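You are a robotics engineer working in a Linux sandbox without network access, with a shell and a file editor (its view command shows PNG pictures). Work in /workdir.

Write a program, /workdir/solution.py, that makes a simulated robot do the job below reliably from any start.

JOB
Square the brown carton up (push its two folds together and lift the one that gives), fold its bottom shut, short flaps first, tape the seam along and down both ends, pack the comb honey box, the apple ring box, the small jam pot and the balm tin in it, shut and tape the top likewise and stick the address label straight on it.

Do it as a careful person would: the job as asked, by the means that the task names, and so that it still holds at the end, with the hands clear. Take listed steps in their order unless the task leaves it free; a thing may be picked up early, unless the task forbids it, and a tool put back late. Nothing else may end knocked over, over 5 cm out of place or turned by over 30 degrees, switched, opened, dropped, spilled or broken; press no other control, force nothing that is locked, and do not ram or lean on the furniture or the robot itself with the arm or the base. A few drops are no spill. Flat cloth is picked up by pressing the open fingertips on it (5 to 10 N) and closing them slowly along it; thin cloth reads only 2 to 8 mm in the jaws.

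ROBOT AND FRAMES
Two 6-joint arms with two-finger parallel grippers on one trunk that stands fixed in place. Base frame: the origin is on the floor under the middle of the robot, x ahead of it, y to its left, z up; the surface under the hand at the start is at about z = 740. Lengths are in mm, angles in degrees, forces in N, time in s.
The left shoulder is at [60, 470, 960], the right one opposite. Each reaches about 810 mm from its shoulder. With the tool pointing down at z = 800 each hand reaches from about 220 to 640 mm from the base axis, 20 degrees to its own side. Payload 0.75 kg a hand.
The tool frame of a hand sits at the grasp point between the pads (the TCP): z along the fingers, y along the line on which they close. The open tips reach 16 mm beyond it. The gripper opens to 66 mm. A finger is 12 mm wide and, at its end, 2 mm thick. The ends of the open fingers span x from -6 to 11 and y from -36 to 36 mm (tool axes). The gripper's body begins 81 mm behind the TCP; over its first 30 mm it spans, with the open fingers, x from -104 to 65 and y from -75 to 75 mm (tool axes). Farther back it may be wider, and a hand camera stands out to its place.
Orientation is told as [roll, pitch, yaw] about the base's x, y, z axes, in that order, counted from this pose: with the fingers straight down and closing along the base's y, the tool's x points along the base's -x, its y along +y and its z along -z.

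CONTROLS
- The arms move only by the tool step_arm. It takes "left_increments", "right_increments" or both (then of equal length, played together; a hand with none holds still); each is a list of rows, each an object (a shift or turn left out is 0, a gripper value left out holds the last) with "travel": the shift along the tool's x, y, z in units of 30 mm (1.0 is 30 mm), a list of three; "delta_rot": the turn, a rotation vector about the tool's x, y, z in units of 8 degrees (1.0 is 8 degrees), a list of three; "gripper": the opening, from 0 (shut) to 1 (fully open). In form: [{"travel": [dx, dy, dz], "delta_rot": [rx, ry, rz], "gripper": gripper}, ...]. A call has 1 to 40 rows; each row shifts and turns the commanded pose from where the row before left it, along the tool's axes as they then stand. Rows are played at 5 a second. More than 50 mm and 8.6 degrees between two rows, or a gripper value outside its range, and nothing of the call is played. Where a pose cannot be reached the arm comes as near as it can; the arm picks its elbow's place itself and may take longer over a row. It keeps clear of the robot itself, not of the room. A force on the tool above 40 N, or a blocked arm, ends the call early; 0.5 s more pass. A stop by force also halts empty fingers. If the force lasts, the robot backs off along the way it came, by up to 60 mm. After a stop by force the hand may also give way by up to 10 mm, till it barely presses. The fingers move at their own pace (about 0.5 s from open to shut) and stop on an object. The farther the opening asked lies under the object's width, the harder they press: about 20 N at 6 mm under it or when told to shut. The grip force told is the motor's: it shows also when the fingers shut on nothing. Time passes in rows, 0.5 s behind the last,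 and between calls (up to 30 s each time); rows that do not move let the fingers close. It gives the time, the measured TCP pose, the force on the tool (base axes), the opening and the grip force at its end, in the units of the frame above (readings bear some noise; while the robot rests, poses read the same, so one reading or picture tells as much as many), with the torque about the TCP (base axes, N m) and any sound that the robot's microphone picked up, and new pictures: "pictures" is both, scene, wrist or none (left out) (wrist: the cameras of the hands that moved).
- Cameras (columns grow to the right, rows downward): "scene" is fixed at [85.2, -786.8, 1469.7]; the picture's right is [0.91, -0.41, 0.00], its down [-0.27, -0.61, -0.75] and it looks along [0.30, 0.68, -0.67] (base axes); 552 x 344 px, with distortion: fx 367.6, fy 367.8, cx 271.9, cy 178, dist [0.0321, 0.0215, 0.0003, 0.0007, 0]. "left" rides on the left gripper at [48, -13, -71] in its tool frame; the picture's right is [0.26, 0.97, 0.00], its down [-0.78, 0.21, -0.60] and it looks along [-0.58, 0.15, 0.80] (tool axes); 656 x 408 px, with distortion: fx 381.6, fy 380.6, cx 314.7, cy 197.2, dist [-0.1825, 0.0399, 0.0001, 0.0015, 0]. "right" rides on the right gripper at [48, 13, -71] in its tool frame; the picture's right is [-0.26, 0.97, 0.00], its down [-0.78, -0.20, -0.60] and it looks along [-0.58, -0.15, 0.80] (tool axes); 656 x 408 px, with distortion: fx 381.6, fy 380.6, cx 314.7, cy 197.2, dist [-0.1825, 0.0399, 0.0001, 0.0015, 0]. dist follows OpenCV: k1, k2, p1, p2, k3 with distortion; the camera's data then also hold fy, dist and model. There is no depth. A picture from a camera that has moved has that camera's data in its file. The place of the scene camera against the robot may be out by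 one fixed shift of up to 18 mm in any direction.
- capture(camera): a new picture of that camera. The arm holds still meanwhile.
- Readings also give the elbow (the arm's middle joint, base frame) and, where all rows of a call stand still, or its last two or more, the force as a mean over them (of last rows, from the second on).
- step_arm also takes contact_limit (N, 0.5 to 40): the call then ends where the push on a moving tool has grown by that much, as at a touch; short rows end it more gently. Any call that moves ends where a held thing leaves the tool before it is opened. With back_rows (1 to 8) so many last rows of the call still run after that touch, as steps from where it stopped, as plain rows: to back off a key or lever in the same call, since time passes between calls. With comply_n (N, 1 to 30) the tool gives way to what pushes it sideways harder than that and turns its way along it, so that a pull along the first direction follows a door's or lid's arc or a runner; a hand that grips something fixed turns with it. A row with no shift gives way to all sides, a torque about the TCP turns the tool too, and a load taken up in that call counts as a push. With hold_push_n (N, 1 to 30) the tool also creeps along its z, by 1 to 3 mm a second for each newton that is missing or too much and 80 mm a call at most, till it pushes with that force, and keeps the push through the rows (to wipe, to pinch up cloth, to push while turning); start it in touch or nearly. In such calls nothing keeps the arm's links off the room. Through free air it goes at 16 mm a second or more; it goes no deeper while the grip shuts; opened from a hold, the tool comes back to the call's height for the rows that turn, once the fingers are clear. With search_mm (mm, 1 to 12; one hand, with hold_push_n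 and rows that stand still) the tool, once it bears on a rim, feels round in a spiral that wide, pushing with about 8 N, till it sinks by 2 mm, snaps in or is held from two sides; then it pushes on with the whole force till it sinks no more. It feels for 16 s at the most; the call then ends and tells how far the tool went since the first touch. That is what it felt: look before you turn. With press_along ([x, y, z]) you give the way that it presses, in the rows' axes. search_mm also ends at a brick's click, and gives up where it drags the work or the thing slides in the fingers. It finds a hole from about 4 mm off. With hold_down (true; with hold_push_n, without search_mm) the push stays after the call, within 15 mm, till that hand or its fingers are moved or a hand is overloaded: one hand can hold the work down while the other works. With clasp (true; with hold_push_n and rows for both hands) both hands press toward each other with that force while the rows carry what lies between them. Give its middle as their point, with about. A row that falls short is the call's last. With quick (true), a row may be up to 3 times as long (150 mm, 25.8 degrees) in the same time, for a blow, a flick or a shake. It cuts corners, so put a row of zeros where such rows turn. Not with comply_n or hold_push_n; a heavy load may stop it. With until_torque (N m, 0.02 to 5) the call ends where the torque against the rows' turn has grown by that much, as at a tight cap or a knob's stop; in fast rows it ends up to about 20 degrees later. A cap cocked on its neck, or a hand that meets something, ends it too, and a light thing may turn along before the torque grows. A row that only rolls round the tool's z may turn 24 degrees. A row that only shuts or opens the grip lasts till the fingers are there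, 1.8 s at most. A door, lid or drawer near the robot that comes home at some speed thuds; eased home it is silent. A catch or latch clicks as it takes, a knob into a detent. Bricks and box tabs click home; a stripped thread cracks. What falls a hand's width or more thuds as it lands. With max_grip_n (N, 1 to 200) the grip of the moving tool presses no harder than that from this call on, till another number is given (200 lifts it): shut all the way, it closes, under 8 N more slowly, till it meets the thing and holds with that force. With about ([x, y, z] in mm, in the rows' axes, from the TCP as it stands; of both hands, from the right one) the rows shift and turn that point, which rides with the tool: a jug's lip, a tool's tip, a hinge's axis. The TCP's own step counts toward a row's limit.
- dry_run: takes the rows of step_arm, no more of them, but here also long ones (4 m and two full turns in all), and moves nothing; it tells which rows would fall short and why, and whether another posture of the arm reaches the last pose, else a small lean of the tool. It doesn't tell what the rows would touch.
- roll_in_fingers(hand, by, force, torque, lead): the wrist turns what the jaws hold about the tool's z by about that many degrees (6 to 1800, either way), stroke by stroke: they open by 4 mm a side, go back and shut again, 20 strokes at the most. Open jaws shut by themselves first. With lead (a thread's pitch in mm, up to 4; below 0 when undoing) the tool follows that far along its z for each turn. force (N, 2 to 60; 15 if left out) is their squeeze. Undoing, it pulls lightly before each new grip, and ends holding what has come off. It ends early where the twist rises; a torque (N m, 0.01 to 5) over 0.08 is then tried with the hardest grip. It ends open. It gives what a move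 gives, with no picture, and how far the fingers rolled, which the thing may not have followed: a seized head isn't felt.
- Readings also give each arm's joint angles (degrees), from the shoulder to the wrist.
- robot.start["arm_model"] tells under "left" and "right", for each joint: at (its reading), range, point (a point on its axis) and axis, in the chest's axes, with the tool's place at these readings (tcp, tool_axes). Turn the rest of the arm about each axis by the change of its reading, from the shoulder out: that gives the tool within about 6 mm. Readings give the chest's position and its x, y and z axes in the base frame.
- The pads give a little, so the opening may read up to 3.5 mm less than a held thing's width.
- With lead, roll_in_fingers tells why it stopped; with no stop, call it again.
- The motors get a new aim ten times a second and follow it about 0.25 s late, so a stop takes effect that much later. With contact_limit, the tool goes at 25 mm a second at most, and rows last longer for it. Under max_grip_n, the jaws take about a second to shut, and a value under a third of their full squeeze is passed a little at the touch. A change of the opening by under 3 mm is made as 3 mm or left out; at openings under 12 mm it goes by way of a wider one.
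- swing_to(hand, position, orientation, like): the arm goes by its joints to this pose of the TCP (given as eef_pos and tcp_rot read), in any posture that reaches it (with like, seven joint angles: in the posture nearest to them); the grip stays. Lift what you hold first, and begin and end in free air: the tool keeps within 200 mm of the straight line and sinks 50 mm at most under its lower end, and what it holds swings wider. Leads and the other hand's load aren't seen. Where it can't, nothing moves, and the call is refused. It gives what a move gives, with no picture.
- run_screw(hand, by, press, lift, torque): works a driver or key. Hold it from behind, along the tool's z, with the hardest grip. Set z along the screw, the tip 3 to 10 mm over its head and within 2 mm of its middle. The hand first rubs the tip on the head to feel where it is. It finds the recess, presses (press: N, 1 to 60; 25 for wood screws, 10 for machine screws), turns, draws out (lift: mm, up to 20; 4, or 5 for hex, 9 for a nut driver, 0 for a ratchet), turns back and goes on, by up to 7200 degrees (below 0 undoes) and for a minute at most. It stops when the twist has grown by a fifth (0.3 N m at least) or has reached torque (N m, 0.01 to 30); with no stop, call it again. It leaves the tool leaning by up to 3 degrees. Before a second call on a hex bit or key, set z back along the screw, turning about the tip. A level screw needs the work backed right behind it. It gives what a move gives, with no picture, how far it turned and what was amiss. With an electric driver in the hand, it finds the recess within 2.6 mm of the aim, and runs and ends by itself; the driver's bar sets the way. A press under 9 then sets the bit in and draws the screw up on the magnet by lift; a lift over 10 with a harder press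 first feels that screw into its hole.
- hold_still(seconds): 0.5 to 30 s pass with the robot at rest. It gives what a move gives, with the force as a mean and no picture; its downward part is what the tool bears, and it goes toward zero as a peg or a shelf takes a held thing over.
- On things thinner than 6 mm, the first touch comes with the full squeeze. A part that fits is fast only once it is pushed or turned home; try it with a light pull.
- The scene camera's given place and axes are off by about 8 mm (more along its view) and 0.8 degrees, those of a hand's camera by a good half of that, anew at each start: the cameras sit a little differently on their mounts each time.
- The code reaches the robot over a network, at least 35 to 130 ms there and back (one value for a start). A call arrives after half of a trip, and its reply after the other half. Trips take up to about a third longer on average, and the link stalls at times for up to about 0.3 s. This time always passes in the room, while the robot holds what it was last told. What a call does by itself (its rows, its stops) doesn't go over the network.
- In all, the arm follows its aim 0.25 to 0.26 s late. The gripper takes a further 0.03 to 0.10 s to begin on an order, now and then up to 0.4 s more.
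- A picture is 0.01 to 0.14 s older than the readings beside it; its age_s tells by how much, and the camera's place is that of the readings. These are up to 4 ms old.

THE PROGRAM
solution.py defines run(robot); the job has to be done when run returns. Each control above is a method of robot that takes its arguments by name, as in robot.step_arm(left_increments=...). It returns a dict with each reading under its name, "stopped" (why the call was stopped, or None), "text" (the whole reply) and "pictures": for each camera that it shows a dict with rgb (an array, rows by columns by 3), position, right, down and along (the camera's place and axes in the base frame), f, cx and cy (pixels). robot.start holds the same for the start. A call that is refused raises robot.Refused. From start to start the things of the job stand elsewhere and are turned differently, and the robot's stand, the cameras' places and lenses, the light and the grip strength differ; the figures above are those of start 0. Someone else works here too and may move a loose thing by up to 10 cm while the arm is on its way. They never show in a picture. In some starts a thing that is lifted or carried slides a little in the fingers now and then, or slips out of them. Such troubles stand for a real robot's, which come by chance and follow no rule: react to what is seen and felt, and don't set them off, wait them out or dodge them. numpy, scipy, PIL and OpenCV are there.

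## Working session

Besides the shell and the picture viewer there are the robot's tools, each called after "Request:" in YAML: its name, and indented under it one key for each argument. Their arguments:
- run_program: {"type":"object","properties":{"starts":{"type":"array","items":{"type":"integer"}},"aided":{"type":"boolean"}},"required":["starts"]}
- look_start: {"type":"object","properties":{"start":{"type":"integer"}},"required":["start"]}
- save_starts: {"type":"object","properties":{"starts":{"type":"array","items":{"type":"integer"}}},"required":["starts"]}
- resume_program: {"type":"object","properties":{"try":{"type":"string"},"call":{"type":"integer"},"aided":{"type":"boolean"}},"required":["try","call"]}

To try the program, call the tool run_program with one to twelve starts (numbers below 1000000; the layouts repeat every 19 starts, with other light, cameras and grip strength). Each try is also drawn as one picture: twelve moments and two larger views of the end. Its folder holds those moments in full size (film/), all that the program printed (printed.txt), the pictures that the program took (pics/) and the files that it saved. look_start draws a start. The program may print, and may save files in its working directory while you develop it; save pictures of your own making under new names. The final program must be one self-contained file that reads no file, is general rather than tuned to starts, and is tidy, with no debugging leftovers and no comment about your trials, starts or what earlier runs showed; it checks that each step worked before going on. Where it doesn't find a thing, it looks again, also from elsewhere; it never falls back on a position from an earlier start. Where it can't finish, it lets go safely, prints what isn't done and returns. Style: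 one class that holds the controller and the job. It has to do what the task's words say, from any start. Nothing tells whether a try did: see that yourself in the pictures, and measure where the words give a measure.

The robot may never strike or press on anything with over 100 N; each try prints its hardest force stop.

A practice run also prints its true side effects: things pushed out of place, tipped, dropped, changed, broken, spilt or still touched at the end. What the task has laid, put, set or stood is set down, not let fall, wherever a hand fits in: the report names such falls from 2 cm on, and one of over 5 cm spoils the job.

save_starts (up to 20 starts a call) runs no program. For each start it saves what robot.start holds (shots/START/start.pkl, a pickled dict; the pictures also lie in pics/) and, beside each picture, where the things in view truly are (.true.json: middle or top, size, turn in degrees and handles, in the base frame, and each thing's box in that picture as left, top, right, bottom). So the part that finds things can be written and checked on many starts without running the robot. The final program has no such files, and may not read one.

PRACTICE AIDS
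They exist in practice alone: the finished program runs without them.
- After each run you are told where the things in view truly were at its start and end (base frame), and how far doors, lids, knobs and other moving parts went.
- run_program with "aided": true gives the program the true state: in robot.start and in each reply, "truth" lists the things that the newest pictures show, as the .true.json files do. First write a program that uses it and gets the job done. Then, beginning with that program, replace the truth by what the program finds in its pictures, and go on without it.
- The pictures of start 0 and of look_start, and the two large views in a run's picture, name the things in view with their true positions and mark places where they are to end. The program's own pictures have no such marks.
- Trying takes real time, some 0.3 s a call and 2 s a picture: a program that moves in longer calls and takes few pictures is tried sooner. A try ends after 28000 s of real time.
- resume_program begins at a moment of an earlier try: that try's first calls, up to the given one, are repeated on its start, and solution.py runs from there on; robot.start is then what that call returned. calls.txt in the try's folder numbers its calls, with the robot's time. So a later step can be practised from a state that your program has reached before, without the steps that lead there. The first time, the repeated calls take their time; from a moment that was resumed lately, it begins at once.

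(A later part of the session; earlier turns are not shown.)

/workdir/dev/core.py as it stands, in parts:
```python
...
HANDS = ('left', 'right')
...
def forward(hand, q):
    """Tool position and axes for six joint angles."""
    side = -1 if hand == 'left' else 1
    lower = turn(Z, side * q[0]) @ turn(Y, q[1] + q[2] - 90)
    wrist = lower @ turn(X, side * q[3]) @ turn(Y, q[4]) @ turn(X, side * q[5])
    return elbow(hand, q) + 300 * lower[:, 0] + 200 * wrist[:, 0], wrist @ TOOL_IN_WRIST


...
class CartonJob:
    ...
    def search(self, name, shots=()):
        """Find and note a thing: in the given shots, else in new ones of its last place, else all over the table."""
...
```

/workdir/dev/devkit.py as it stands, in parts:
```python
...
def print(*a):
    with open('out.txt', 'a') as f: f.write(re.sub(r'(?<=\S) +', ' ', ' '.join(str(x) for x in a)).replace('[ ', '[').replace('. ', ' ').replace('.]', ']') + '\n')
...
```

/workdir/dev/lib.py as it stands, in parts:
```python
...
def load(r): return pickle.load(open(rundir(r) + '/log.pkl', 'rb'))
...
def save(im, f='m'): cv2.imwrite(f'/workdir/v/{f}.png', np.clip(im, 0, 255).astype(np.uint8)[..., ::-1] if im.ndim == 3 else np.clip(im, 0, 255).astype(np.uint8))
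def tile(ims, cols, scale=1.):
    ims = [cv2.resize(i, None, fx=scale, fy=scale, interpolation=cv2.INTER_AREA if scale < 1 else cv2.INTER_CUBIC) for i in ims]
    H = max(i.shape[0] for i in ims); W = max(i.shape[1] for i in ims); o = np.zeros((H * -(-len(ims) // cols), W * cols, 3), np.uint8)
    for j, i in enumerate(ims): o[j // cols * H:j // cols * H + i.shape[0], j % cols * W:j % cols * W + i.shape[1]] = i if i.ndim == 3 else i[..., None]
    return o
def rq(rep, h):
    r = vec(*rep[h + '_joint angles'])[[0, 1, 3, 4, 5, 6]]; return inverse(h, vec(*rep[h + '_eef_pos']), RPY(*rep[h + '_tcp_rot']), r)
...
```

```bash
cd /workdir; cat src/k_pack.py src/l_label.py
```

```text
    # ---------------------------------------------------------------- packing

    @staticmethod
    def good_grasp(name, place, style, up=0, opening=OPEN):
        """The pose that grips a good across its width. The style is the hand's turn, its tilt about the jaws and its shift along the good."""
        height, (swing, tilt, slide) = GOODS[name][2], style
        axes = turn(Z, place[2] + swing) @ frame(-Z, x=X)
        middle = vec(*place[:2], TABLE + max(9, height - 22) + 17 * cos(tilt) + 5 * abs(sin(tilt)) + up)
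        return middle + slide * axes[:, 0], axes @ turn(Y, tilt), opening

    def grasp_room(self, hand, name, place, style):
        """How much room a hand has to take a good from a place or to set it there."""
        own = self.things.pop(name)
        room = self.leeway(**{hand: [self.good_grasp(name, place, style, up) for up in (80, 45, 20, 0)]})
        self.things[name] = own
        return room

    @staticmethod
    def grasp_styles(name):
        boxy = GOODS[name][0] > GOODS[name][1]
        return [(swing, tilt, slide) for swing in range(0, 360, 180 if boxy else 15) for tilt in (0, 12, -12, 24, -24, 36, -36)
                for slide in ((-3, -18, 12, -32, 26) if boxy else (0,))]

    def stowing_grasp(self, name, place):
        """The right hand's roomiest upright grip on a good, the only kind that fits into the carton: room and style."""
        boxy = GOODS[name][0] > GOODS[name][1]
        return max((min(15, self.grasp_room('right', name, place, style)) - abs(wrap(place[2] + style[0] - 40)) / 200, style)
                   for style in ((swing, 0, -12 * boxy) for swing in range(0, 360, 180 if boxy else 30)))

    def good_gap(self, name, place):
        """How far a good at this place would be from the other things."""
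        half = (GOODS[name][0] - GOODS[name][1]) / 2
        balls = [(*vec(*place[:2], TABLE + 15) + side * half * turn(Z, place[2])[:, 0], 34 if half else 28) for side in (-1, 1)]
        return self.gap(np.array(balls), self.obstacles(name))

    def free_places(self, name, xs, ys):
        """Places on the table for a good, each with its distance from the other things."""
        places = [(x, y, yaw) for x in xs for y in ys for yaw in range(0, 180, 20 if GOODS[name][0] > GOODS[name][1] else 180)]
        return [(gap, place) for gap, place in ((self.good_gap(name, place), place) for place in places) if gap > 6 and self.on_table(place) > 30]

    def rated_grasps(self, name, place):
        """The grips on a good, best first: room, hand and style."""
        return sorted(((min(10, self.grasp_room(hand, name, place, style)) - abs(style[1]) / 30 - abs(style[2] + 3) / 8, hand, style)
                       for hand in HANDS for style in self.grasp_styles(name)), reverse=True)

    def plan_carry(self, name, places):
        """The roomiest way to carry a good to one of the rated places: room, hand, place and style."""
        best = -np.inf, None, None, None
        for pick_room, hand, style in self.rated_grasps(name, self.places[name])[:8]:
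            for rating, (x, y, yaw) in sorted(places, reverse=True)[:20]:
                for spin in range(0, 360, 180 if GOODS[name][0] > GOODS[name][1] else 45):
                    if min(pick_room, rating) > best[0]:
                        room = min(pick_room, rating, self.grasp_room(hand, name, (x, y, yaw + spin), style))
                        best = max(best, (room, hand, (x, y, yaw + spin), style), key=lambda plan: plan[0])
        return best

    def plan_relay(self, name):
        """How to bring a good to where the right hand can grip it upright."""
        return self.plan_carry(name, [(min(gap, self.stowing_grasp(name, place)[0]), place)
                                      for gap, place in self.free_places(name, range(295, 420, 20), range(-45, 70, 15))])

    def plan_aside(self, name):
        """How to put a good out of the way."""
        return self.plan_carry(name, [(gap / 4, place) for gap, place in self.free_places(name, range(310, 500, 30), range(150, 400, 30))])

    def pick(self, hand, name, style):
        """True if the hand has the good."""
        self.travel(hand, *self.good_grasp(name, self.places[name], style, 80))
        if not self.still_there(name, hand):
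            return False
        self.move(**{hand: self.good_grasp(name, self.places[name], style, 35)}, rest=1)
        self.settle(hand, tolerance=1)
        if not self.still_there(name, hand):
            return False
        self.move(**{hand: self.good_grasp(name, self.places[name], style)}, speed=50)
        self.grip(hand, 0, max_grip_n=9)
        if not self.has(hand, name):
            self.grip(hand, OPEN, max_grip_n=200)
            self.shift(hand, 80 * Z, speed=90)
            return False
        (position, axes), self.style = self.goal_pose(hand), style
        middle, along = self.things.pop(name)[0].mean(axis=0), turn(Z, self.places[name][2])[:, 0] * (GOODS[name][0] - GOODS[name][1]) / 2
        self.load[hand] = [(*(middle + side * along - position) @ axes, 32) for side in (-1, 1)]
        self.shift(hand, 80 * Z, speed=90)
        return self.keeps(hand, name)

    def has(self, hand, name):
        return abs(self.opening(hand) + 1.5 - GOODS[name][1]) < 5

    def keeps(self, hand, name):
        """False if the good has slipped out of the hand. It is then looked for where it may have fallen."""
        if self.opening(hand) > 15:
            return True
        self.load[hand] = []
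        self.grip(hand, OPEN, max_grip_n=200)
        self.search(name)
        return False

    def set_down(self, hand, name, place, style):
        self.travel(hand, *self.good_grasp(name, place, style, 80, 0))
        if not self.keeps(hand, name):
            return
        self.move(**{hand: self.good_grasp(name, place, style, 20, 0)})
        self.move(**{hand: self.good_grasp(name, place, style, -2, 0)}, speed=35, rest=1)
        self.grip(hand, OPEN, max_grip_n=200)
        self.load[hand] = []
        self.note(name, place)
        self.shift(hand, 80 * Z, speed=90)

    def carry(self, name, plan):
        room, hand, place, style = plan
        if room < -2:
            raise RuntimeError(f'there is no room to move the {name}')
        self.park(HANDS[hand == 'left'])
        if self.pick(hand, name, style):
            self.set_down(hand, name, place, style)

    def drag_good(self, name):
        """Slide a good that no hand can grip to a roomier place, with the finger ends pressed on its top."""
        start = self.places[name]
        least = min(3, self.good_gap(name, start) - 1)
        ends = [start + turn(Z, heading) @ X * far for heading in range(0, 360, 30) for far in (35, 60, 90)]
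        ends = [end for end in ends if end[0] > min(start[0], 290) and all(self.good_gap(name, place) > least for place in np.linspace(start, end, 6))]
        end = max(ends, key=lambda end: self.rated_grasps(name, end)[0][0] - np.linalg.norm(end - start) / 40, default=start)
        if ends and self.drag(name, vec(*start[:2], TABLE + GOODS[name][2]), end - start, 3):
            self.note(name, end)

    def relay(self, name):
        """Bring a good within the right hand's reach, after putting aside the goods that are in the way."""
        plan = self.plan_relay(name)
        if plan[0] < 1:
            self.drag_good(name)
            plan = self.plan_relay(name)
        for other in [other for other in GOODS if other in self.places and other != name]:
            if plan[0] < 3:
                solids = self.things.pop(other)
                better = self.plan_relay(name)
                self.things[other] = solids
                if better[0] > plan[0] + 1:
                    self.carry(other, self.plan_aside(other))
                    plan = self.plan_relay(name)
        self.carry(name, plan)

    def stow(self, name, end, lean):
        """Lower the held good at one end of the carton, leaning so that it comes to lie by a long wall. False if it is lost on the way."""
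        _, width, height = GOODS[name]
        axes, side = turn(X, lean) @ frame(-Z, x=end * X), np.sign(lean)
        floor = -96 + width / 2 * sin(abs(lean)) + (max(9, height - 22) + 17) * cos(lean)

        def at(aside, up, opening=None):
            return self.deck(vec(42 * end, 83 * sin(lean) + side * aside, up), axes, opening)

        self.travel('right', *at(8, 150))
        if not self.keeps('right', name):
            return False
        self.move(right=at(8, 75), rest=1)
        self.settle('right')
        self.move(right=[at(8, 28), at(-5, 14), at(-5, -20), at(3, floor + 12)], speed=50)
        self.move(right=at(5, floor - 1), speed=25, rest=1)
        self.grip('right', min(OPEN, width + 12), max_grip_n=200)
        self.load['right'] = []
        self.move(right=[at(-6, floor + 25), at(-3, 14), at(5, 28), at(5, 130)], speed=60)
        del self.places[name]
        return True

    def pack_good(self, name, end, lean):
        """True once the good is in the carton."""
        if self.stowing_grasp(name, self.places[name])[0] < 3:
            self.relay(name)
        self.park('left')
        room, style = self.stowing_grasp(name, self.places[name])
        return room > -2 and self.pick('right', name, style) and self.stow(name, end, lean)

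    def pack_goods(self):
        for name, end, lean in zip(GOODS, (-1, 1, -1, 1), (25, 25, -15, -15)):
            self.insist(self.pack_good, name, end, lean)
        self.locate(*HANDS)

    # ---------------------------------------------------------------- labelling

    def take_label(self, pitch, skew):
        """Pinch the end of the label that overhangs its feeder, and draw it off. False if the feeder has been moved."""
        x, y, heading = self.places['label feeder']

        def at(back, up, opening):
            return tip(vec(x, y, LABEL_TOP + up) - turn(Z, heading) @ X * (LABEL[0] / 2 - 12 + back), pointing(heading + skew, pitch, -90), opening)

        self.travel('left', *at(40, 10, 24))
        if not self.rehearsal and not self.still_there('label feeder', 'left'):
            return False
        self.move(at(25, 0, 24), rest=1)
        self.settle('left')
        self.move(at(0, -1, 24), speed=30, rest=1)
        self.grip('left', 0)
        self.move([at(12, 2, 0), at(40, 15, 0), at(60, 130, 0)], speed=50)
        self.label_grip = turn(Y, 27 - pitch) @ pointing(skew, pitch, -90)
        self.load['left'] = [(3, 0, 45, 25), (3, 0, 85, 30)]
        return True

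    def lay_label(self, heading, pitch, flip):
        """Lay the label along the far flap, its free end first; pin it with the right hand, let go and rub it down."""
        def left(slope, back=0, up=0, opening=0):
            reach = LABEL[0] - 12
            return self.deck(*tip(vec(LABEL[0] / 2 - reach * cos(slope) - back, 44, 5 + reach * sin(slope) + up), self.label_grip, opening))

        def right(along, up, opening=44):
            return self.deck(*tip(vec(along, 44, 3 + up), pointing(180 + heading, pitch, flip), opening, (3 + 5 * cos(flip), 0, 17)))

        def dabs(alongs, opening):
            return [right(along, up, opening) for along in alongs for up in (12, -6, -6, 12)]

        self.travel('left', *left(36, 0, 45))
        self.load['left'] = []
        self.move(left(36, 0, 12), rest=1)
        self.settle('left', tolerance=1)
        self.move([left(slope) for slope in (36, 27, 18, 9, 2)], speed=30)
        self.travel('right', *right(42, 50))
        self.move(right=dabs((42, 4), 44)[:-1], speed=40)
        self.move([left(2, 0, 4, 10), left(2, 25, 5, 10), left(2, 70, 60, 10)], speed=30)
        self.move(right=[right(4, 12)] + dabs((-28, -47), 58) + dabs((-40, 0, 40), 16) + dabs((48, 26, -4), 58) + [right(0, 70)], speed=45)

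    def label_on_carton(self, shots):
        """How surely the label is seen on the carton, and by how many degrees it is askew."""
        height = self.deck(2 * Z, Z)[0][2] - TABLE
        zones = [(height, 'white', (0, 0, 57, 38), None), (height, 'tinted', (0, 0, 63, 44), (0, 0, 57, 38))]
        score, place = self.match(shots, zones, self.deck(44 * Y, Z)[0][:2], (50, 40), self.carton_yaw() + np.arange(-24, 25.), 2.)
        return score, place[2] - self.carton_yaw()

    def stick_label(self):
        """True once the label is on the carton."""
        self.park('right')
        self.search('label feeder')
        if self.perform(self.take_label, (16, 20, 25, 30), (0, -8, 8, -16, 16, -24), touch=('label feeder',)):
            self.perform(self.lay_label, (0, 20, -20, 40, -40), (70, 55, 80), (0, 180))
            self.park('left')
            score, askew = self.label_on_carton(self.locate(*HANDS))
            if score > .5 and abs(askew) > 6:
                print(f'The label is {abs(askew):.0f} degrees askew.')
            return score > .5
        return False
```

```bash
cd /workdir/dev; cat mk.py mon.py e33.py devkit.py; cat try.sh o.sh; ls
```

```text
import sys, pickle, base64, glob
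core = ''.join(open(f).read() for f in sorted(glob.glob('/workdir/src/*.py')))
open('/workdir/dev/core.py', 'w').write(core)
if len(sys.argv) == 1: sys.exit()
if sys.argv[1] == 'final':
    open('/workdir/solution.py', 'w').write(core); sys.exit()
src = core + open('/workdir/dev/devkit.py').read() + '\n' + ''.join(open(f).read() for f in sys.argv[1].split(','))
states = {}
for r, name in zip(sys.argv[2::2], sys.argv[3::2]):
    d = sorted(glob.glob(f'/workdir/runs/{r}'))[0]; m = pickle.load(open(d + '/log.pkl', 'rb'))['marks'][name]
    print(d, 'call', pickle.loads(m)['_n']); states[int(d.split('start')[-1].split('_')[0])] = base64.b64encode(m).decode()
if states: src += '\nSTATE = %r.get(startno())\n' % states
compile(src, 's', 'exec')
open('/workdir/solution.py', 'w').write(src)
def probe(s, *a):
    if not s.rehearsal: print('  table, span', (np.array(a) - (TABLE, TABLE, 0, 0)).round(), 'F', s.force('left').round(), s.force('right').round())
def tape_signs(s, shots):
    r = np.ones(16) if fake() else CartonJob.tape_signs(s, shots); print('  tape', ' '.join('-' if np.isnan(x) else f'{100 * x:.0f}' for x in r)); return r
def label_on_carton(s, shots):
    r = (1, 0) if fake() else CartonJob.label_on_carton(s, shots); t = s.T.get('address label'); m, R = tcarton(s)[:2]
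    print('  label', np.round(r, 2), 'true', t and ((s.true(t['centre']) - m) @ R).round(), t and wrap(t['yaw'] + s.gyaw - np.degrees(np.arctan2(R[1, 0], R[0, 0])), 90), t and t['tilt']); return r
def still_there(s, name, hand):
    if fake(): return True
    r = CartonJob.still_there(s, name, hand)
    if not r: print(f'  #{s.robot.n} not there:', name)
    return r
def gun_in_hand(s):
    if fake(): return
    s.look('scene', 'right'); t = s.T['red tape gun']; p, R = s.pose('right'); G = R @ GUN_GRIP[1].T
    print('  gun in hand', (GUN_GRIP[0] + (s.true(t['centre']) - p) @ G).round(), (GUN_GRIP[0] + (s.true(t['handles'][0]) - p) @ G).round(), 'g', s.opening('right'), 'old' * (t['_n'] != s.robot.n))
def take_gun(s):
    r = CartonJob.take_gun(s)
    if r: gun_in_hand(s)
    return r
def put_gun_down(s): gun_in_hand(s); CartonJob.put_gun_down(s)
def roll(s, *spots, **k):
    r = CartonJob.roll(s, *spots, **k)
    if not s.rehearsal:
        (p, R), (p0, R0) = s.pose('right'), s.goal_pose('right'); a = (ROLLER - s.in_hand[0]) @ s.in_hand[1]
        s.lags = getattr(s, 'lags', '') + ' ' + ','.join(f'{x:.0f}' for x in (p + R @ a - p0 - R0 @ a) @ s.deck(Z, np.eye(3))[1])
        if spots[-1][0] == 80: print('  lags', s.lags); s.lags = ''
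    return r
def stow(s, name, *a):
    r = CartonJob.stow(s, name, *a)
    if not fake(): s.look('scene', 'right'); t = s.T[name]; m, R = tcarton(s)[:2]; print(f'  #{s.robot.n} stowed', name, r, ((s.true(t['centre']) - m) @ R).round(), 'tilt', t['tilt'])
    return r
def drag(s, name, spot, shift, press, spin=0): print(f'  #{s.robot.n} drag', name, shift.round(), round(spin)); return CartonJob.drag(s, name, spot, shift, press, spin)
def carry(s, name, plan): print(f'  #{s.robot.n} carry', name, round(plan[0]), plan[1:]); return CartonJob.carry(s, name, plan)
for f in (probe, tape_signs, label_on_carton, still_there, take_gun, put_gun_down, roll, stow, drag, carry): setattr(Dev, f.__name__, f)
def marked(*names):
    for n in names:
        def f(s, *a, _n=n, _f=getattr(Dev, n), **k):
            r = _f(s, *a, **k)
            if not s.rehearsal: s.mark(next(_n + x for x in ('', '2', '3', '4', '5', '6', '7', '8', '9', 'x') if _n + x not in s.marks or x == 'x'))
            return r
        f.__name__ = n; setattr(Dev, n, f)
def setup(s, crutch=True):
    s.show = ''; s.quiet = True; s.crutch = crutch; marked('lay_gun_ready', 'open_up', 'shut_flaps', 'take_gun', 'lay_down', 'pack_good', 'take_label')
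if fake():
    def grip(s, h, o, **k):
        f = traceback.extract_stack()[-2].name
        return CartonJob.grip(s, h, {'grip_gun': 22, 'pick': 50}.get(f, o) if o == 0 else o, **k)
    Dev.grip = grip; Dev.has = Dev.keeps = lambda *a: True
    Dev.feel_down = lambda s, *h: [TABLE] * len(h)
def exp(s):
    setup(s); steps(s); s.let_go()

import pickle, base64, os, time, traceback
np.set_printoptions(precision=1, suppress=True, linewidth=220)
def print(*a):
    with open('out.txt', 'a') as f: f.write(re.sub(r'(?<=\S) +', ' ', ' '.join(str(x) for x in a)).replace('[ ', '[').replace('. ', ' ').replace('.]', ']') + '\n')
def startno(): return int(os.getcwd().split('start')[-1].split('_')[0].split('/')[0])
def cs(a): return np.cos(np.radians(a))
def sn(a): return np.sin(np.radians(a))
def RPY(*a): return Rotation.from_euler('xyz', a, degrees=True).as_matrix() @ TOOL_DOWN
class Proxy:
    def __init__(s, robot): s.r = robot; s.start = robot.start; s.Refused = robot.Refused; s.n = 0; s.log = []; s.T = {}; s.note(robot.start, 'start', {}, 0); s.job = None
    def note(s, rep, name, kw, inc=1):
        s.n += inc
        for t in rep.get('truth') or []: s.T[t['name'].replace('brown carton ', '')] = {**t, '_n': s.n}
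        s.log.append(dict(n=s.n, call=name, kw={k: (len(v) if k.endswith('ments') else v) for k, v in kw.items()}, rep={k: v for k, v in rep.items() if k not in ('pictures', 'truth', 'arm_model')}, T=dict(s.T)))
        for c, p in (rep.get('pictures') or {}).items(): cv2.imwrite(f'c{s.n:03d}_{c}.png', p['rgb'][..., ::-1])
        return rep
    def __getattr__(s, name): return lambda **kw: s.note(getattr(s.r, name)(**kw), name, kw)
class Dev(CartonJob):
    show = ''; gyaw = 0; gauge = np.zeros(3)
    def __init__(s, robot):
        s.shots = []; s.marks = {}
        if not STATE: super().__init__(Proxy(robot))
        else:
            s.robot = Proxy(robot)
            st = pickle.loads(base64.b64decode(STATE)); s.robot.n = st.pop('_n'); s.robot.T = {**{k: {**t, '_n': -1} for k, t in st.pop('_T').items()}, **s.robot.T}; s.__dict__.update(st)
            s.reading.update(robot.start); s.__dict__.setdefault('load', {h: [] for h in HANDS}); s.__dict__.setdefault('in_hand', None); s.rehearsal = None
            s.stand = s.boxes([block((-300, 150), (-620, 620), (700, 805)), block((-160, -40), (-60, 60), (800, 1800))])
    @property
    def T(s): return s.robot.T
    def mark(s, name):
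        st = {k: v for k, v in s.__dict__.items() if k not in ('robot', 'shots', 'marks', 'reading', 'tc')}
        st['reading'] = {k: v for k, v in s.reading.items() if k not in ('pictures', 'truth', 'arm_model', 'text')}
        s.marks[name] = pickle.dumps({**st, '_n': s.robot.n, '_T': s.T}); print(f'== {name} #{s.robot.n} {s.reading["clock"]:.0f}s cpu{time.process_time():.0f}')
    def develop(s, *a):
        s.shots.append(dict(args=(a[0], {**a[1], 'rgb': None}, *a[2:]), n=s.robot.n, T=dict(s.T))); return super().develop(*a)
    def W(s):
        c = [(T['_n'], 180 - T['now'] if k == 'back wall' else T['now']) for k, T in s.T.items() if k.endswith(' wall')]
        return 65.4 if fake() and max(c)[1] > 132 else round(max(c)[1], 1)
    def status(s):
        T = s.T; o = ''
        if 'C' in s.show and 'brown carton' in T: t = T['brown carton']; m, R = s.tc()[:2]; o += f"C{m.round().astype(int)} y{np.degrees(np.arctan2(R[1, 0], R[0, 0])):.0f} t{np.degrees(np.arccos(np.abs(R[2]).max())):.0f} W{s.W():.0f} "
        if 'G' in s.show and 'red tape gun' in T: t = T['red tape gun']; o += f"G{t['centre']} y{t['yaw']} t{t['tilt']} h{t['handles'][0]} "
        for e in ('bottom', 'top'):
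            if e[0] in s.show: o += e[0] + '[' + ' '.join(f"{w[0]}{T[f'{w} {e} flap']['now']:.0f}" for w in ('left', 'right', 'front', 'back') if f'{w} {e} flap' in T) + '] '
        return o
    def anchor(s, h):
        s.why = s.reading.get('stopped') or ' '.join(l[30:] for l in s.reading['text'].split('\n') if 'out of reach' in l) or getattr(s, 'why', None); super().anchor(h)
    def play(s, tracks, **kw):
        if s.rehearsal: return s.rehearse_rows(tracks)
        s.why = None; n0 = len(s.robot.log); ok = super().play(tracks, **kw); s.why = s.why or next((x["rep"]["stopped"][8:60] for x in s.robot.log[n0:] if x["rep"].get("stopped")), None); L = s.reading; o = f"#{s.robot.n} {L['clock']:.0f}s "
        s.robot.log[-1].update(aim=dict(s.aim), goal=dict(s.goal), drift=dict(s.drift), trim=dict(s.trim), offset=dict(s.offset), tracks={h: np.array([t[0] for t in tr]) for h, tr in tracks.items()})
        for h in tracks:
            p = s.pose(h)[0]; o += f"{h[0].upper()}{p.round().astype(int)} e{(p - s.goal_pose(h)[0]).round().astype(int)} F{s.force(h).round().astype(int)} g{s.opening(h):.0f} "
        o = ' '.join((o + (s.status() if kw.get('pictures') else '')).replace('.0,', ',').replace('.0]', ']').replace('.0 ', ' ').split()).replace('[ ', '[')
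        extra = [l for l in L['text'].split('\n') if any(w in l for w in ('short', 'sound', 'clear of', 'slid', 'left the'))]
        if ok and getattr(s, 'quiet', 0) and not extra and not (s.why and 'held thing' not in s.why): return ok
        print(o + (f" STOP {s.why[:110]}" if s.why else '') + (' ' + ' '.join(extra)[:160] if extra else '')); return ok
    def calibrate(s, shots):
        c = super().calibrate(shots); t = s.T.get('brown carton')
        if t and c is not None: s.gyaw = c[2] - t['yaw']; s.gauge = vec(*c[:2], 0) - turn(Z, s.gyaw) @ vec(*t['centre'][:2], 0)
        print('flat', c, s.quality); return c
    def tplace(s, name):
        t = s.T.get({'tape gun': 'red tape gun', 'label feeder': 'address label'}.get(name, name))
        if not t: return None
        p = np.r_[s.true(t['centre'])[:2], t['yaw'] + s.gyaw + 90 * (name in ('label feeder', 'leaflet'))]
        return p - 107 * turn(Z, p[2])[:, 0] * (name == 'leaflet')
    def sight(s, name, shots, near=None):
        if fake(): return 1, s.places[name].copy()
        score, p = super().sight(name, shots, near); t = s.tplace(name); e = None if t is None else np.r_[(p - t)[:2], wrap((p - t)[2], 180) * (name not in ('balm tin', 'small jam pot'))]
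        if score < .55 or (e is not None and np.abs(e).max() > (25 if name == 'leaflet' else 4.5)) or not getattr(s, 'quiet', 0): print(f'  #{s.robot.n} find {name} {score:.2f}', p.round(), 'err', None if e is None else e.round())
        return score, p
    def true(s, p): return turn(Z, s.gyaw) @ vec(*p) + s.gauge
    def tpose(s, name): t = s.T[name]; return s.true(t['centre']), turn(Z, t['yaw'] + s.gyaw)
    def tc(s):
        """true carton: middle, axes, square, flaps"""
        T = s.T; sides = ('front', 'right', 'back', 'left'); sq = s.W()
        fl = np.array([[T.get(f'{w} {e} flap', {}).get('now', 0) for w in sides] for e in ('bottom', 'top')])
        so = s.carton_solids(vec(0, 0, 0), np.eye(3), sq, fl); names = [n for w in sides for n in ('brown carton' if w == 'front' else w + ' wall', w + ' bottom flap', w + ' top flap')]
        for back in (0, 1, 2, 3, 5, 99):
            top = max(T[n]['_n'] for n in names if n in T); use = [(x.mean(0), s.true(T[n]['centre'])) for n, x in zip(names, so) if n in T and T[n]['_n'] >= top - back]
            if len(use) > 3: break
        a, b = map(np.array, zip(*use)); R = Rotation.align_vectors(b - b.mean(0), a - a.mean(0))[0].as_matrix()
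        return b.mean(0) - R @ a.mean(0), R, sq, fl
    def pc(s):
        m, R, sq, fl = s.tc(); s.things['carton'] = s.carton_solids(m, R, sq, fl); print(f'   carton {m.round()} yaw {np.degrees(np.arctan2(R[1, 0], R[0, 0])):.1f} v {R[:, 1].round(2).tolist()} sq {sq} flaps(f r b l) {fl.round().astype(int).tolist()}'); return m, R, sq, fl
    def best_style(s, action, *c, **k):
        t = time.process_time(); r = super().best_style(action, *c, **k); print(f'  {action.__name__} room {r[0]:.0f} {[x for x in r[1] if np.isscalar(x)]}') if r[0] < 6 or not getattr(s, 'quiet', 0) else 0; return r
    def go(s, left=None, right=None, **kw):
        s.move_joints(*[None if t is None else [inverse(h, *w[:2]) for w in (t if isinstance(t, list) else [t])] for h, t in zip(HANDS, (left, right))], **kw)
    def peek(s, h, eye, target, up=None, off=10):
        best = None; d = unit(vec(*target) - eye)
        for a in range(0, 360, 10):
            R = frame(d, y=vec(.01, .02, 1)) @ turn(Z, a) @ turn(X, -off) @ s.mount[h][1].T; q = inverse(h, eye - R @ s.mount[h][0], R)
            if joint_margin(q) > 6:
                c = np.abs(q - s.goal[h])[3:].sum() + 4 * max(0, 900 - min(x[:, 2].min() for x in s.hand_solids(h, q, 66)))
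                if best is None or c < best[0]: best = c, q
        if best is None: return print('no view')
        s.move_joints(**{h: best[1]}, opening=OPEN); return s.look(h)[0]
    def dump(s):
        pickle.dump(dict(log=s.robot.log, marks=s.marks, shots=s.shots, mount=s.mount, balance=s.balance, offset=s.offset, mount_error=s.mount_error), open('log.pkl', 'wb'))
STATE = None
def run(robot):
    s = Dev(robot)
    try: exp(s)
    except Exception: print(traceback.format_exc()[-1200:])
    finally: s.dump()

def fake(): return 'fake' in os.getcwd()
def why(s, **poses):
    o = {}; B = []
    for h, p in poses.items():
        q = inverse(h, *p[:2])
        if q is None: o[h] = None; continue
        b = s.arm_balls(h, q, (p[2] if len(p) > 2 and p[2] is not None else s.opening(h))); B.append(b)
        o[h] = dict(q=q.round().astype(int).tolist(), stand=round(s.gap(b, s.stand) - 38), **{k: (round(s.gap(b[:8], s.boxes(v))), round(s.gap(b[8:], s.boxes(v)))) for k, v in s.things.items() if s.gap(b, s.boxes(v)) < 30})
    if len(B) == 2: d = np.linalg.norm(B[0][:, None, :3] - B[1][None, :, :3], axis=2) - B[0][:, 3:] - B[1][:, 3]; o['apart'] = round(d.min()), tuple(int(x) for x in np.unravel_index(d.argmin(), d.shape))
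    print(o)
def tcarton(s):
    m, R, sq, fl = s.tc()
    if abs(R[2, 1]) > .8:
        u = R[:, 0] * (1 if R[1, 0] < 0 else -1)
        if R[1, 0] > 0: fl = fl[:, [2, 3, 0, 1]]
        if R[2, 1] > 0: fl = fl[::-1][:, [2, 1, 0, 3]]; sq = 180 - sq
        u = unit(u * (1, 1, 0)); R = np.column_stack([u, -Z, np.cross(Z, u)])
    return m, R, sq, fl
def fit_carton(s, shots, guess):
    if fake(): return 999, 999, guess
    r = CartonJob.fit_carton(s, shots, guess); s.fits = getattr(s, 'fits', []) + [r[:2]]; return r
def locate(s, *a, **k):
    s.fits = []; old = s.carton
    try: shots = CartonJob.locate(s, *a, **k); o = ''
    except RuntimeError as e:
        if not getattr(s, 'crutch', 0) or 'should be' not in str(e): print(s.fits); raise
        shots = []; o = 'LOST'
    c = s.carton; o += f'  #{s.robot.n} carton {c.middle[:2].round().astype(int)} y{s.carton_yaw():.0f} sq{c.square:.0f} ' + ' '.join(f'{a}/{b}' for a, b in s.fits)
    if 'brown carton' in s.T and not fake():
        m, R, sq, fl = tcarton(s); e = np.r_[c.middle - m, wrap(s.carton_yaw() - np.degrees(np.arctan2(R[1, 0], R[0, 0]))), c.square - sq]
        if np.abs(e).max() > 3.5: o += f' err{e.round().astype(int)}'
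        if np.abs(fl - c.flaps).max() > 8 or ((fl > 8) & (fl < 86)).any(): o += f' {c.flaps[0].round().astype(int)} true{fl.round().astype(int).ravel()}'
        if getattr(s, 'crutch', 0) and (np.abs(e).max() > 9 or 'LOST' in o): s.note_carton(s.shape(m, R, sq, np.where(fl > 85, 90, fl))); o += ' CRUTCH'
    print(' '.join(o.split()).replace('[ ', '[')); return shots
Dev.fit_carton = fit_carton; Dev.locate = locate
def marked(*names):
    for n in names:
        def f(s, *a, _n=n, **k):
            r = getattr(CartonJob, _n)(s, *a, **k)
            if not s.rehearsal: s.mark(next(_n + x for x in ('', '2', '3', '4', '5', '6', '7', '8', '9', 'x') if _n + x not in s.marks or x == 'x'))
            return r
        f.__name__ = n; setattr(Dev, n, f)
STEPS = ['square_carton', 'shut_and_tape_bottom', 'turn_carton_over', 'pack_goods', 'shut_and_tape_top', 'put_gun_back', 'label_carton']
def steps(s, first=STEPS[0], last=STEPS[-1]):
    for n in STEPS[STEPS.index(first):STEPS.index(last) + 1]: getattr(s, n)(); s.mark(n)
def trace(s, *names):
    """carton pose after each move"""
    base = CartonJob.move
    def move(s, *a, **k):
        if s.rehearsal or names and not any(f.name in names for f in traceback.extract_stack()): return base(s, *a, **k)
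        q = s.quiet; r = base(s, *a, **k); s.look('scene'); m, R, sq, fl = s.tc(); u = R[:, 0] * -np.sign(R[1, 0]); line = next(f.lineno for f in traceback.extract_stack()[::-1] if f.name not in ('move', 'move_both', 'shift', 'roll', '<lambda>'))
        print(f' #{s.robot.n}', m.round().astype(int), f'{np.degrees(np.arctan2(u[1], u[0])):.1f} sq{sq:.0f}', fl[int(R[2, 1] > 0)].round().astype(int), *[h[0] + str((s.pose(h)[0] - s.goal_pose(h)[0]).round().astype(int)) + f'{np.linalg.norm(s.force(h)):.0f}N' for h in HANDS]); return r
    Dev.move = move
Dev.trace = trace
#!/bin/bash
# try.sh eN.py run mark [-v]: build from a mark and dry-run offline
cd /workdir/dev; o=$(python3 mk.py $1 "$2" $3) || exit; echo $o; python3 fake.py "$2" ${o##* } $4 | grep -v '^$'
#!/bin/bash
# print out.txt of the newest run(s)
n=$(ls /workdir/runs | tail -1 | cut -c1-3); for d in /workdir/runs/${1:-$n}_*; do echo "-- $d"; cut -c1-${W:-200} $d/out.txt; done
ba.pkl
base.py
cam.py
core.py
devkit.py
e1.py
e10.py
e11.py
e12.py
e13.py
e14.py
e15.py
e16.py
e17.py
e18.py
e19.py
e2.py
e20.py
e21.py
e22.py
e23.py
e24.py
e25.py
e26.py
e27.py
e28.py
e29.py
e3.py
e30.py
e31.py
e32.py
e33.py
e34.py
e4.py
e5.py
e6.py
e7.py
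e8.py
e9.py
ed.py
edge.py
fake.py
fingers.pkl
fit1.py
flow.py
lay.py
lg.py
lib.py
lv.py
memmon.sh
mk.py
mock.py
mon.py
mont.py
o.sh
p1.py
p2.py
p3.py
p4.py
p5.py
p6.py
p7.py
pnp.pkl
probe1.py
rect.py
sv.py
t1.py
t10.py
t11.py
t12.py
t13.py
t14.py
t15.py
t16.py
t17.py
t18.py
t19.py
t2.py
t20.py
t21.py
t22.py
t23.py
t24.py
t25.py
t26.py
t27.py
t28.py
t29.py
t3.py
t30.py
t31.py
t32.py
t33.py
t34.py
t35.py
t36.py
t37.py
t38.py
t39.py
t4.py
t40.py
t41.py
t42.py
t43.py
t44.py
t45.py
t46.py
t47.py
t48.py
t49.py
t5.py
t50.py
t51.py
t52.py
t53.py
t54.py
t55.py
t56.py
t6.py
t7.py
t8.py
t9.py
tl.py
top.py
try.sh
views.py
x.py
z.py
```

```bash
cd /workdir/dev; for k in 29 35; do echo "-- $k"; grep -v "^  File\|^    " ../runs/059_start$k/out.txt | cut -c1-220 | tail -32; done
```

```text
-- 29
flat [441.7 -115.1 -96.4] (1895, 2162)
  #16 find tape gun 0.54 [362 -502 6] err [1 0 2]
  #25 find tape gun 0.74 [377 -635 6] err [5 -0 0]
== lay_gun_ready #25 97s cpu27
  table, span [1 -2 420 407] F [4 1 6] [-2 -6 -5]
#49 carton [412 -208] y-100 sq69 237/267 95/277 63/301
== open_up #49 157s cpu30
#62 carton [386 -222] y-69 sq102 229/250
#65 carton [368 -191] y-69 sq95 217/244
#71 carton [370 -192] y-70 sq89 279/310
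== square_carton #71 219s cpu32
#79 carton [369 -191] y-70 sq89 243/302 [0 47 1 47] true[0 47 0 47 1 0 0 0]
  shut_flaps room 5 [-27, 0]
== shut_flaps #97 295s cpu35
#99 carton [371 -193] y-70 sq90 172/264
  #101 find tape gun 0.46 [439 -606 -165] err [67 29 9]
  gun in hand [-3 2 -4] [-97 -15 1] g 21.8 
== take_gun #107 318s cpu38
  lags -4,2,3 17,2,5 12,-2,-2 5,7,13 -3,-1,-2 -6,-1,-9 -4,-1,-5 -3,0,-4 -3,-0,-5 -5,2,0
  gun in hand [1 0 -3] [-91 -17 1] g 21.8 
#136 carton [371 -228] y-62 sq90 268/365 [90 90 90 90] true[52 87 52 87 1 0 2 0]
  tape -2 -2 2 1 5 5 -4 -2 4 5 4 4 1 0 - -
#142 carton [376 -234] y-62 sq90 155/340 336/701 [90 90 90 90] true[52 88 61 88 1 0 0 0]
  #144 find tape gun 0.44 [442 -607 -164] err [65 30 10]
  gun in hand [-2 2 -4] [-95 -15 2] g 21.8 
== take_gun2 #150 448s cpu45
  start_tape room -inf [8]
Traceback (most recent call last):
RuntimeError: there is no room to start tape

-- 35
  table, span [-2 -1 417 404] F [4 -1 7] [3 -6 -6]
#82 carton [343 -286] y-84 sq65 198/250 65/237 62/298
== open_up #82 242s cpu45
#95 carton [394 -238] y-69 sq111 155/195 err[-1 -4 0 0 0]
#98 carton [357 -172] y-71 sq91 168/258 [-1 -16 0 2] true[1 0 1 1 0 0 0 0]
#104 carton [364 -183] y-68 sq82 236/346 [2 -23 2 2] true[1 0 1 1 0 0 0 0]
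== square_carton #104 306s cpu47
#109 carton [365 -182] y-67 sq80 165/234 [-5 -23 6 3] true[0 0 1 1 0 0 0 0]
#112 carton [372 -203] y-69 sq82 172/226 [-3 -16 4 3] true[-1 0 1 1 0 0 0 0]
#117 carton [369 -205] y-69 sq83 220/311
#125 carton [369 -204] y-69 sq90 227/290 [-1 49 -1 49] true[-2 49 -2 48 1 0 0 0]
  shut_flaps room 6 [-27, 0]
== shut_flaps #148 409s cpu51
#150 carton [366 -206] y-70 sq90 148/240
  #152 find tape gun 0.51 [547 -610 -153] err [63 47 11]
  gun in hand [2 -2 1] [-91 -19 0] g 21.4 
== take_gun #158 431s cpu54
  lags -1,2,0 13,3,5 9,-2,-0 5,5,11 -2,-2,-1 -14,-2,-7 -12,5,5 -5,5,9 -2,0,-4 -3,1,-0
  gun in hand [6 -1 10] [-89 -12 6] g 21.8 
#188 carton [389 -204] y-60 sq90 294/346
  tape 0 0 32 31 32 31 32 32 30 30 31 32 11 10 - -
#192 carton [388 -205] y-60 sq90 139/248
  #194 find tape gun 0.52 [552 -614 -150] err [62 46 17]
  #196 not there: tape gun
== take_gun2 #196 554s cpu62
  #198 find tape gun 0.51 [556 -617 -157] err [66 43 10]
  gun in hand [3 -2 -0] [-91 -19 -0] g 21.4 
== take_gun3 #206 576s cpu65
  start_tape room -inf [8]
Traceback (most recent call last):
RuntimeError: there is no room to start tape
```

```bash
cd /workdir/dev; cat lib.py t47.py | head -80; cat mont.py | head -30
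```

```text
from core import *
import pickle, glob, sys, time
np.set_printoptions(precision=1, suppress=True, linewidth=220)
def rundir(r): return sorted(glob.glob(f'/workdir/runs/{r}'))[-1]
def load(r): return pickle.load(open(rundir(r) + '/log.pkl', 'rb'))
def RPY(*a): return Rotation.from_euler('xyz', a, degrees=True).as_matrix() @ TOOL_DOWN
def offline(r, mark=None, calibrated=True, ns=None):
    D = load(r); s = CartonJob.__new__(CartonJob); s.mount = D['mount']; s.balance = D.get('balance') or {h: np.ones(3) for h in HANDS + ('scene',)}
    if mark: s.__dict__.update(pickle.loads(D['marks'][mark]))
    s.offset = D['offset'] if calibrated else {h: np.zeros(6) for h in HANDS}
    s.mount_error = D['mount_error'] if calibrated else {h: np.zeros(6) for h in HANDS + ('scene',)}
    shots = []
    for x in D['shots']:
        if ns is not None and x['n'] not in ns: continue
        if 'args' not in x:
            x['args'] = (x['name'], dict(rgb=x['rgb'], f=x['focal'][0], fy=x['focal'][1], cx=x['middle'][0], cy=x['middle'][1], dist=x['dist'], position=x['given'][0], right=x['given'][1][:, 0], down=x['given'][1][:, 1], along=x['given'][1][:, 2]), x['joints'], x['openings'])
        if x['args'][1]['rgb'] is None: x['args'][1]['rgb'] = cv2.imread(f"{rundir(r)}/c{x['n']:03d}_{x['args'][0]}.png")[..., ::-1]
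        sh = s.develop(*x['args']); sh.n = x['n']; sh.T = x['T']; shots.append(sh)
    return s, shots, D
def save(im, f='m'): cv2.imwrite(f'/workdir/v/{f}.png', np.clip(im, 0, 255).astype(np.uint8)[..., ::-1] if im.ndim == 3 else np.clip(im, 0, 255).astype(np.uint8))
def tile(ims, cols, scale=1.):
    ims = [cv2.resize(i, None, fx=scale, fy=scale, interpolation=cv2.INTER_AREA if scale < 1 else cv2.INTER_CUBIC) for i in ims]
    H = max(i.shape[0] for i in ims); W = max(i.shape[1] for i in ims); o = np.zeros((H * -(-len(ims) // cols), W * cols, 3), np.uint8)
    for j, i in enumerate(ims): o[j // cols * H:j // cols * H + i.shape[0], j % cols * W:j % cols * W + i.shape[1]] = i if i.ndim == 3 else i[..., None]
    return o
def rq(rep, h):
    r = vec(*rep[h + '_joint angles'])[[0, 1, 3, 4, 5, 6]]; return inverse(h, vec(*rep[h + '_eef_pos']), RPY(*rep[h + '_tcp_rot']), r)
def draw(s, sh, solids, col=(255, 0, 255)):
    im = sh.raw.copy()
    if hasattr(sh, 'seen'): im[~sh.seen] //= 2
    for so in solids:
        cs, _ = cv2.findContours(s.outline(sh, [so]), cv2.RETR_EXTERNAL, cv2.CHAIN_APPROX_SIMPLE); cv2.drawContours(im, cs, -1, col, 1)
    cv2.putText(im, f'{sh.n} {sh.name}', (5, 20), 0, .7, (255, 255, 0), 2); return im
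from lib import *
src = open('devkit.py').read(); ns = dict(globals()); exec(src, ns); Dev = ns['Dev']; tcarton = ns['tcarton']
def truth_of(s, D, T):
    d = Dev.__new__(Dev); d.robot = SimpleNamespace(T=T); st = pickle.loads(D['marks']['find_things']); d.gyaw, d.gauge = st['gyaw'], st['gauge']; return tcarton(d)
def paint(s):
    def f(shot):
        t = s.tones(shot); return (t.warm > .11) & (t.warm < .55), t.warm < .07, 200 * t.warm
    return f
if __name__ == '__main__':
  for r in sys.argv[1:]:
    s, shots, D = offline(r, 'find_things'); print(r, D['offset']['left'], D['offset']['right'], D['mount_error']['scene'])
    last = {}
    for sh in shots:
        if sh.n < 75 and '7' in r[-1] or sh.n < 40: continue
        T = next(x.T for x in shots if x.n >= sh.n and x.name == 'scene') if any(x.n >= sh.n and x.name == 'scene' for x in shots) else sh.T
        m, R, sq, fl = truth_of(s, D, T); so = s.carton_solids(m, R, sq, fl); eye, axes = sh.eye, sh.axes
        def build(v): sh.eye = eye + v[:3]; return so
        v, a, n = s.fit([sh], build, np.zeros(3), [20] * 3, paint(s), (28, 18, 10, 5, 3))
        if n > 40: print(sh.n, sh.name[0], -v.round().astype(int), a, n, end=' | ')
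    print()
import sys
from PIL import Image, ImageDraw
def mont(files, out, cols=3, scale=1.0):
    ims=[Image.open(f).convert('RGB') for f in files]
    W=int(max(i.size[0] for i in ims)*scale); H=int(max(i.size[1] for i in ims)*scale)
    o=Image.new('RGB',(W*cols,H*((len(ims)+cols-1)//cols)))
    for j,(im,f) in enumerate(zip(ims,files)):
        im=im.resize((int(im.size[0]*scale),int(im.size[1]*scale)),Image.LANCZOS)
        ImageDraw.Draw(im).text((3,3),f.split('/')[-1],fill=(255,255,0))
        o.paste(im,((j%cols)*W,(j//cols)*H))
    o.save(out)
if __name__=='__main__':
    mont(sys.argv[4:], sys.argv[1], int(sys.argv[2]), float(sys.argv[3]))
```

```bash
cd /workdir/dev; ls ../runs/059_start29/*.png | sed 's/.*\///' | tr '\n' ' '; echo; ls ../runs/059_start29/ | grep -v png; ls ../runs/059_start29/film | head -20; cat > t57.py <<'E'
from lib import *
# per-call force and lag during taping
r, a, b = sys.argv[1], int(sys.argv[2]), int(sys.argv[3])
D = load(r)
for x in D['log']:
    if a <= x['n'] <= b:
        rep = x['rep']; o = f"{x['n']} {x['call']} {rep['clock']:.0f}s "
        for h in HANDS:
            p = forward(h, rq(rep, h) + D['offset'][h])[0]
            g = forward(h, x['goal'][h] + D['offset'][h])[0] if 'goal' in x else p
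            o += f"{h[0]}{p.round().astype(int)} e{(p - g).round().astype(int)} F{np.round(rep[h + '_ft_force']).astype(int)} "
        print(' '.join(o.split()).replace('[ ', '['), rep.get('stopped') or '', ' '.join(l for l in rep['text'].split('\n') if 'sound' in l or 'hear' in l))
E
python3 t57.py 059_start29 97 131
```

```text
c000_left.png c000_right.png c000_scene.png c003_left.png c003_right.png c004_left.png c004_right.png c004_scene.png c005_left.png c005_right.png c006_left.png c006_right.png c007_left.png c007_right.png c008_left.png c008_right.png c009_left.png c009_right.png c010_left.png c010_right.png c010_scene.png c011_left.png c011_right.png c012_left.png c012_right.png c013_left.png c013_right.png c014_left.png c014_right.png c016_right.png c025_right.png c028_left.png c028_right.png c028_scene.png c047_left.png c048_right.png c049_scene.png c061_left.png c062_right.png c062_scene.png c064_left.png c065_right.png c065_scene.png c069_left.png c070_right.png c071_scene.png c077_left.png c078_right.png c079_scene.png c098_right.png c099_left.png c099_scene.png c101_right.png c107_right.png c107_scene.png c125_right.png c125_scene.png c134_left.png c135_right.png c136_scene.png c139_right.png c140_left.png c140_scene.png c141_right.png c142_left.png c142_scene.png c144_right.png c150_right.png c150_scene.png film.png 
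calls.txt
film
log.pkl
out.txt
pics
printed.txt
solution.py
00_0s.png
01_28s.png
02_75s.png
03_103s.png
04_130s.png
05_167s.png
06_208s.png
07_247s.png
08_300s.png
09_361s.png
10_415s.png
11_448s.png
97 step_arm 295s l[343 -111 943] e[1 -5 31] F[-2 3 15] r[402 -259 1023] e[0 -2 -1] F[-2 0 -5]  
98 step_arm 299s l[344 -111 943] e[2 -6 31] F[-1 3 16] r[311 -387 1176] e[0 1 3] F[0 0 -5]  
99 step_arm 300s l[344 -111 943] e[2 -6 31] F[-2 2 15] r[311 -387 1177] e[0 1 3] F[0 -1 -5]  
100 step_arm 305s l[344 -111 943] e[2 -6 31] F[-1 1 16] r[329 -659 855] e[2 -2 1] F[0 -1 3]  
101 step_arm 306s l[344 -111 943] e[2 -6 31] F[-1 1 15] r[329 -659 855] e[1 -2 1] F[0 0 3]  
102 step_arm 310s l[344 -111 943] e[2 -6 31] F[0 1 15] r[328 -660 815] e[1 -3 1] F[2 -2 3]  
103 step_arm 311s l[344 -111 943] e[2 -6 31] F[0 1 15] r[327 -658 814] e[0 -1 0] F[2 -2 3]  
104 step_arm 313s l[345 -111 943] e[2 -6 31] F[0 1 16] r[327 -657 765] e[-1 0 1] F[-4 4 6]  
105 step_arm 315s l[345 -111 943] e[3 -6 31] F[0 0 15] r[329 -658 765] e[1 -1 1] F[-3 3 7]  
106 step_arm 317s l[345 -111 943] e[3 -6 31] F[0 0 14] r[329 -656 874] e[2 2 0] F[1 1 -11]  
107 step_arm 318s l[345 -111 943] e[3 -6 31] F[-1 1 16] r[329 -656 874] e[2 1 0] F[0 1 -11]  
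108 step_arm 326s l[345 -111 943] e[3 -6 31] F[0 0 16] r[412 -289 1158] e[0 0 0] F[1 1 -8]  
109 step_arm 328s l[345 -111 943] e[3 -6 31] F[-1 0 16] r[423 -312 1094] e[1 2 3] F[8 6 -1]  
110 step_arm 329s l[345 -111 943] e[3 -6 31] F[0 0 15] r[421 -314 1090] e[0 0 0] F[8 6 -1]  
111 step_arm 334s l[345 -111 943] e[3 -6 31] F[0 0 15] r[410 -280 1092] e[4 -6 4] F[2 -4 3]  heard: rip, rip, rip
112 step_arm 336s l[345 -111 943] e[3 -6 31] F[0 1 16] r[410 -283 1113] e[2 -5 -3] F[3 -4 -12]  heard: rip
113 step_arm 342s l[345 -111 943] e[3 -6 31] F[0 1 16] r[371 -177 1137] e[1 -3 13] F[-1 -8 -1]  heard: snap
114 step_arm 344s l[341 -106 972] e[-1 0 0] F[-1 0 -5] r[371 -176 1137] e[1 -2 13] F[-2 -7 -1]  
115 step_arm 350s l[410 -87 969] e[-2 1 -3] F[-6 5 1] r[371 -175 1137] e[1 -1 13] F[-1 -6 0]  
116 step_arm 353s l[416 -90 942] e[4 -1 25] F[1 1 15] r[371 -175 1137] e[1 0 13] F[-2 -4 1]  
117 step_arm 361s l[417 -89 941] e[5 -1 25] F[3 0 16] r[282 62 1077] e[-1 1 0] F[0 -2 -2]  
118 step_arm 364s l[415 -87 916] e[3 1 -1] F[3 -2 3] r[295 25 1071] e[-1 2 -6] F[1 20 -2]  
119 step_arm 366s l[415 -87 914] e[2 1 -2] F[2 -2 2] r[296 24 1050] e[-1 1 -3] F[0 6 0]  
120 step_arm 368s l[414 -86 913] e[2 2 -4] F[1 1 3] r[298 23 1052] e[1 0 -1] F[-1 2 0]  
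121 step_arm 374s l[414 -86 911] e[1 2 -5] F[0 1 2] r[332 -68 1227] e[0 4 -5] F[0 5 -5]  
122 step_arm 377s l[414 -86 910] e[1 2 -6] F[0 0 2] r[398 -245 1253] e[1 4 1] F[6 9 4]  
123 step_arm 380s l[414 -63 988] e[-2 1 -7] F[-2 1 -5] r[398 -246 1253] e[0 3 1] F[4 6 0]  
124 step_arm 384s l[329 197 1096] e[-2 -1 -1] F[8 -7 4] r[398 -246 1253] e[0 3 1] F[2 6 -1]  
125 step_arm 385s l[329 197 1095] e[-2 -1 -2] F[8 -7 4] r[398 -247 1253] e[0 3 1] F[2 4 0]  
126 step_arm 392s l[328 198 1095] e[-3 -1 -2] F[5 -4 1] r[329 -659 856] e[2 -2 2] F[1 -1 0]  
127 step_arm 394s l[328 198 1095] e[-3 0 -2] F[5 -4 1] r[330 -659 791] e[2 -2 2] F[1 -1 0]  
128 step_arm 395s l[328 198 1095] e[-4 0 -2] F[4 -4 0] r[329 -658 790] e[1 -1 1] F[1 -2 0]  
129 step_arm 396s l[328 198 1095] e[-4 0 -2] F[4 -4 1] r[328 -657 789] e[0 0 0] F[2 -2 0]  
130 step_arm 398s l[327 199 1095] e[-4 0 -2] F[3 -2 2] r[331 -660 765] e[3 -2 6] F[-5 5 9]  
131 step_arm 400s l[327 199 1095] e[-4 0 -2] F[4 -3 0] r[328 -658 764] e[1 -1 0] F[1 -3 -8]  
```

```bash
cd /workdir/dev; cat > t58.py <<'E'
from lib import *
# sounds during taping, with the roller's true deck position where known
for d in sorted(glob.glob('/workdir/runs/' + sys.argv[1])):
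    try: D = pickle.load(open(d + '/log.pkl', 'rb'))
    except Exception: continue
    o = ''; last = -99
    for x in D['log']:
        m = re.search(r'heard: (.*)', x['rep'].get('text', ''))
        if m:
            ws = [w.strip() for w in m[1].split(',')]
            if x['n'] - last > 8: o += f"\n   #{x['n']}:"; first = x['n']
            o += f" +{x['n'] - first}" + ''.join({'rip': 'r', 'snap': 'S'}.get(w, '<' + w + '>') for w in ws); last = x['n']
    print(d[-11:], o)
E
python3 t58.py '05[0-9]*' | head -120
```

```text
050_start18 
051_start18 
052_start18 
053_start18 
054_start18 
055_start13 
056_start10 
056_start11 
056_start16 
056_start17 
/056_start7 
057_start10 
057_start13 
057_start17 
/057_start2 
/057_start7 
058_start11 
058_start16 
/058_start7 
/058_start8 
059_start19 
059_start20 
   #278: +0rr +2rrrr +6rrr +7r +8rS +9rS
   #318: +0r +2Srr +6rrrr +7S +9rSrS +10rS
059_start22 
059_start26 
   #287: +0r +3rrr +4r +5S
   #327: +0rrr +3r +4rrr +5r +6S +7rS
   #639: +0<thud>
   #685: +0r
059_start27 
   #218: +0r +2rrr +6rrr +8SrS
   #261: +0r +2rrr +4r +6rrr +7S +8rS
   #510: +0r +2rr +6rrrr +7S
   #555: +0r +2rr +6rrr +8SrS
059_start29 
   #111: +0rrr +1r +2S
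059_start33 
   #155: +0rr +1r +2rrr +6rrr +8SrS +9rSrS
   #375: +0r +2rr +4r +6rrr +7r +8S +9rS +10rS
059_start34 
059_start35 
   #162: +0r +2rrr +6rrr +7Sr +8rS
059_start36 
```

```bash
cd /workdir/dev; rm -f ../v/m.png; R=../runs/059_start29; python3 - <<'E'
from lib import *
R='../runs/059_start29/'
ims=[cv2.imread(R+f)[...,::-1] for f in ('film/09_361s.png','c125_scene.png','c134_left.png','c135_right.png')]
print([i.shape for i in ims])
save(tile(ims,2))
E
grep -n "" $R/calls.txt | sed -n 110,122p | cut -c1-400
```

```text
[(400, 640, 3), (344, 552, 3), (408, 656, 3), (408, 656, 3)]
110:110 329.2 s step_arm
111:111 333.6 s step_arm
112:112 335.7 s step_arm
113:113 342.1 s step_arm
114:114 343.8 s step_arm
115:115 350.5 s step_arm
116:116 352.9 s step_arm
117:117 361.2 s step_arm
118:118 363.7 s step_arm
119:119 365.5 s step_arm
120:120 368.5 s step_arm
121:121 374.4 s step_arm
122:122 376.8 s step_arm
```

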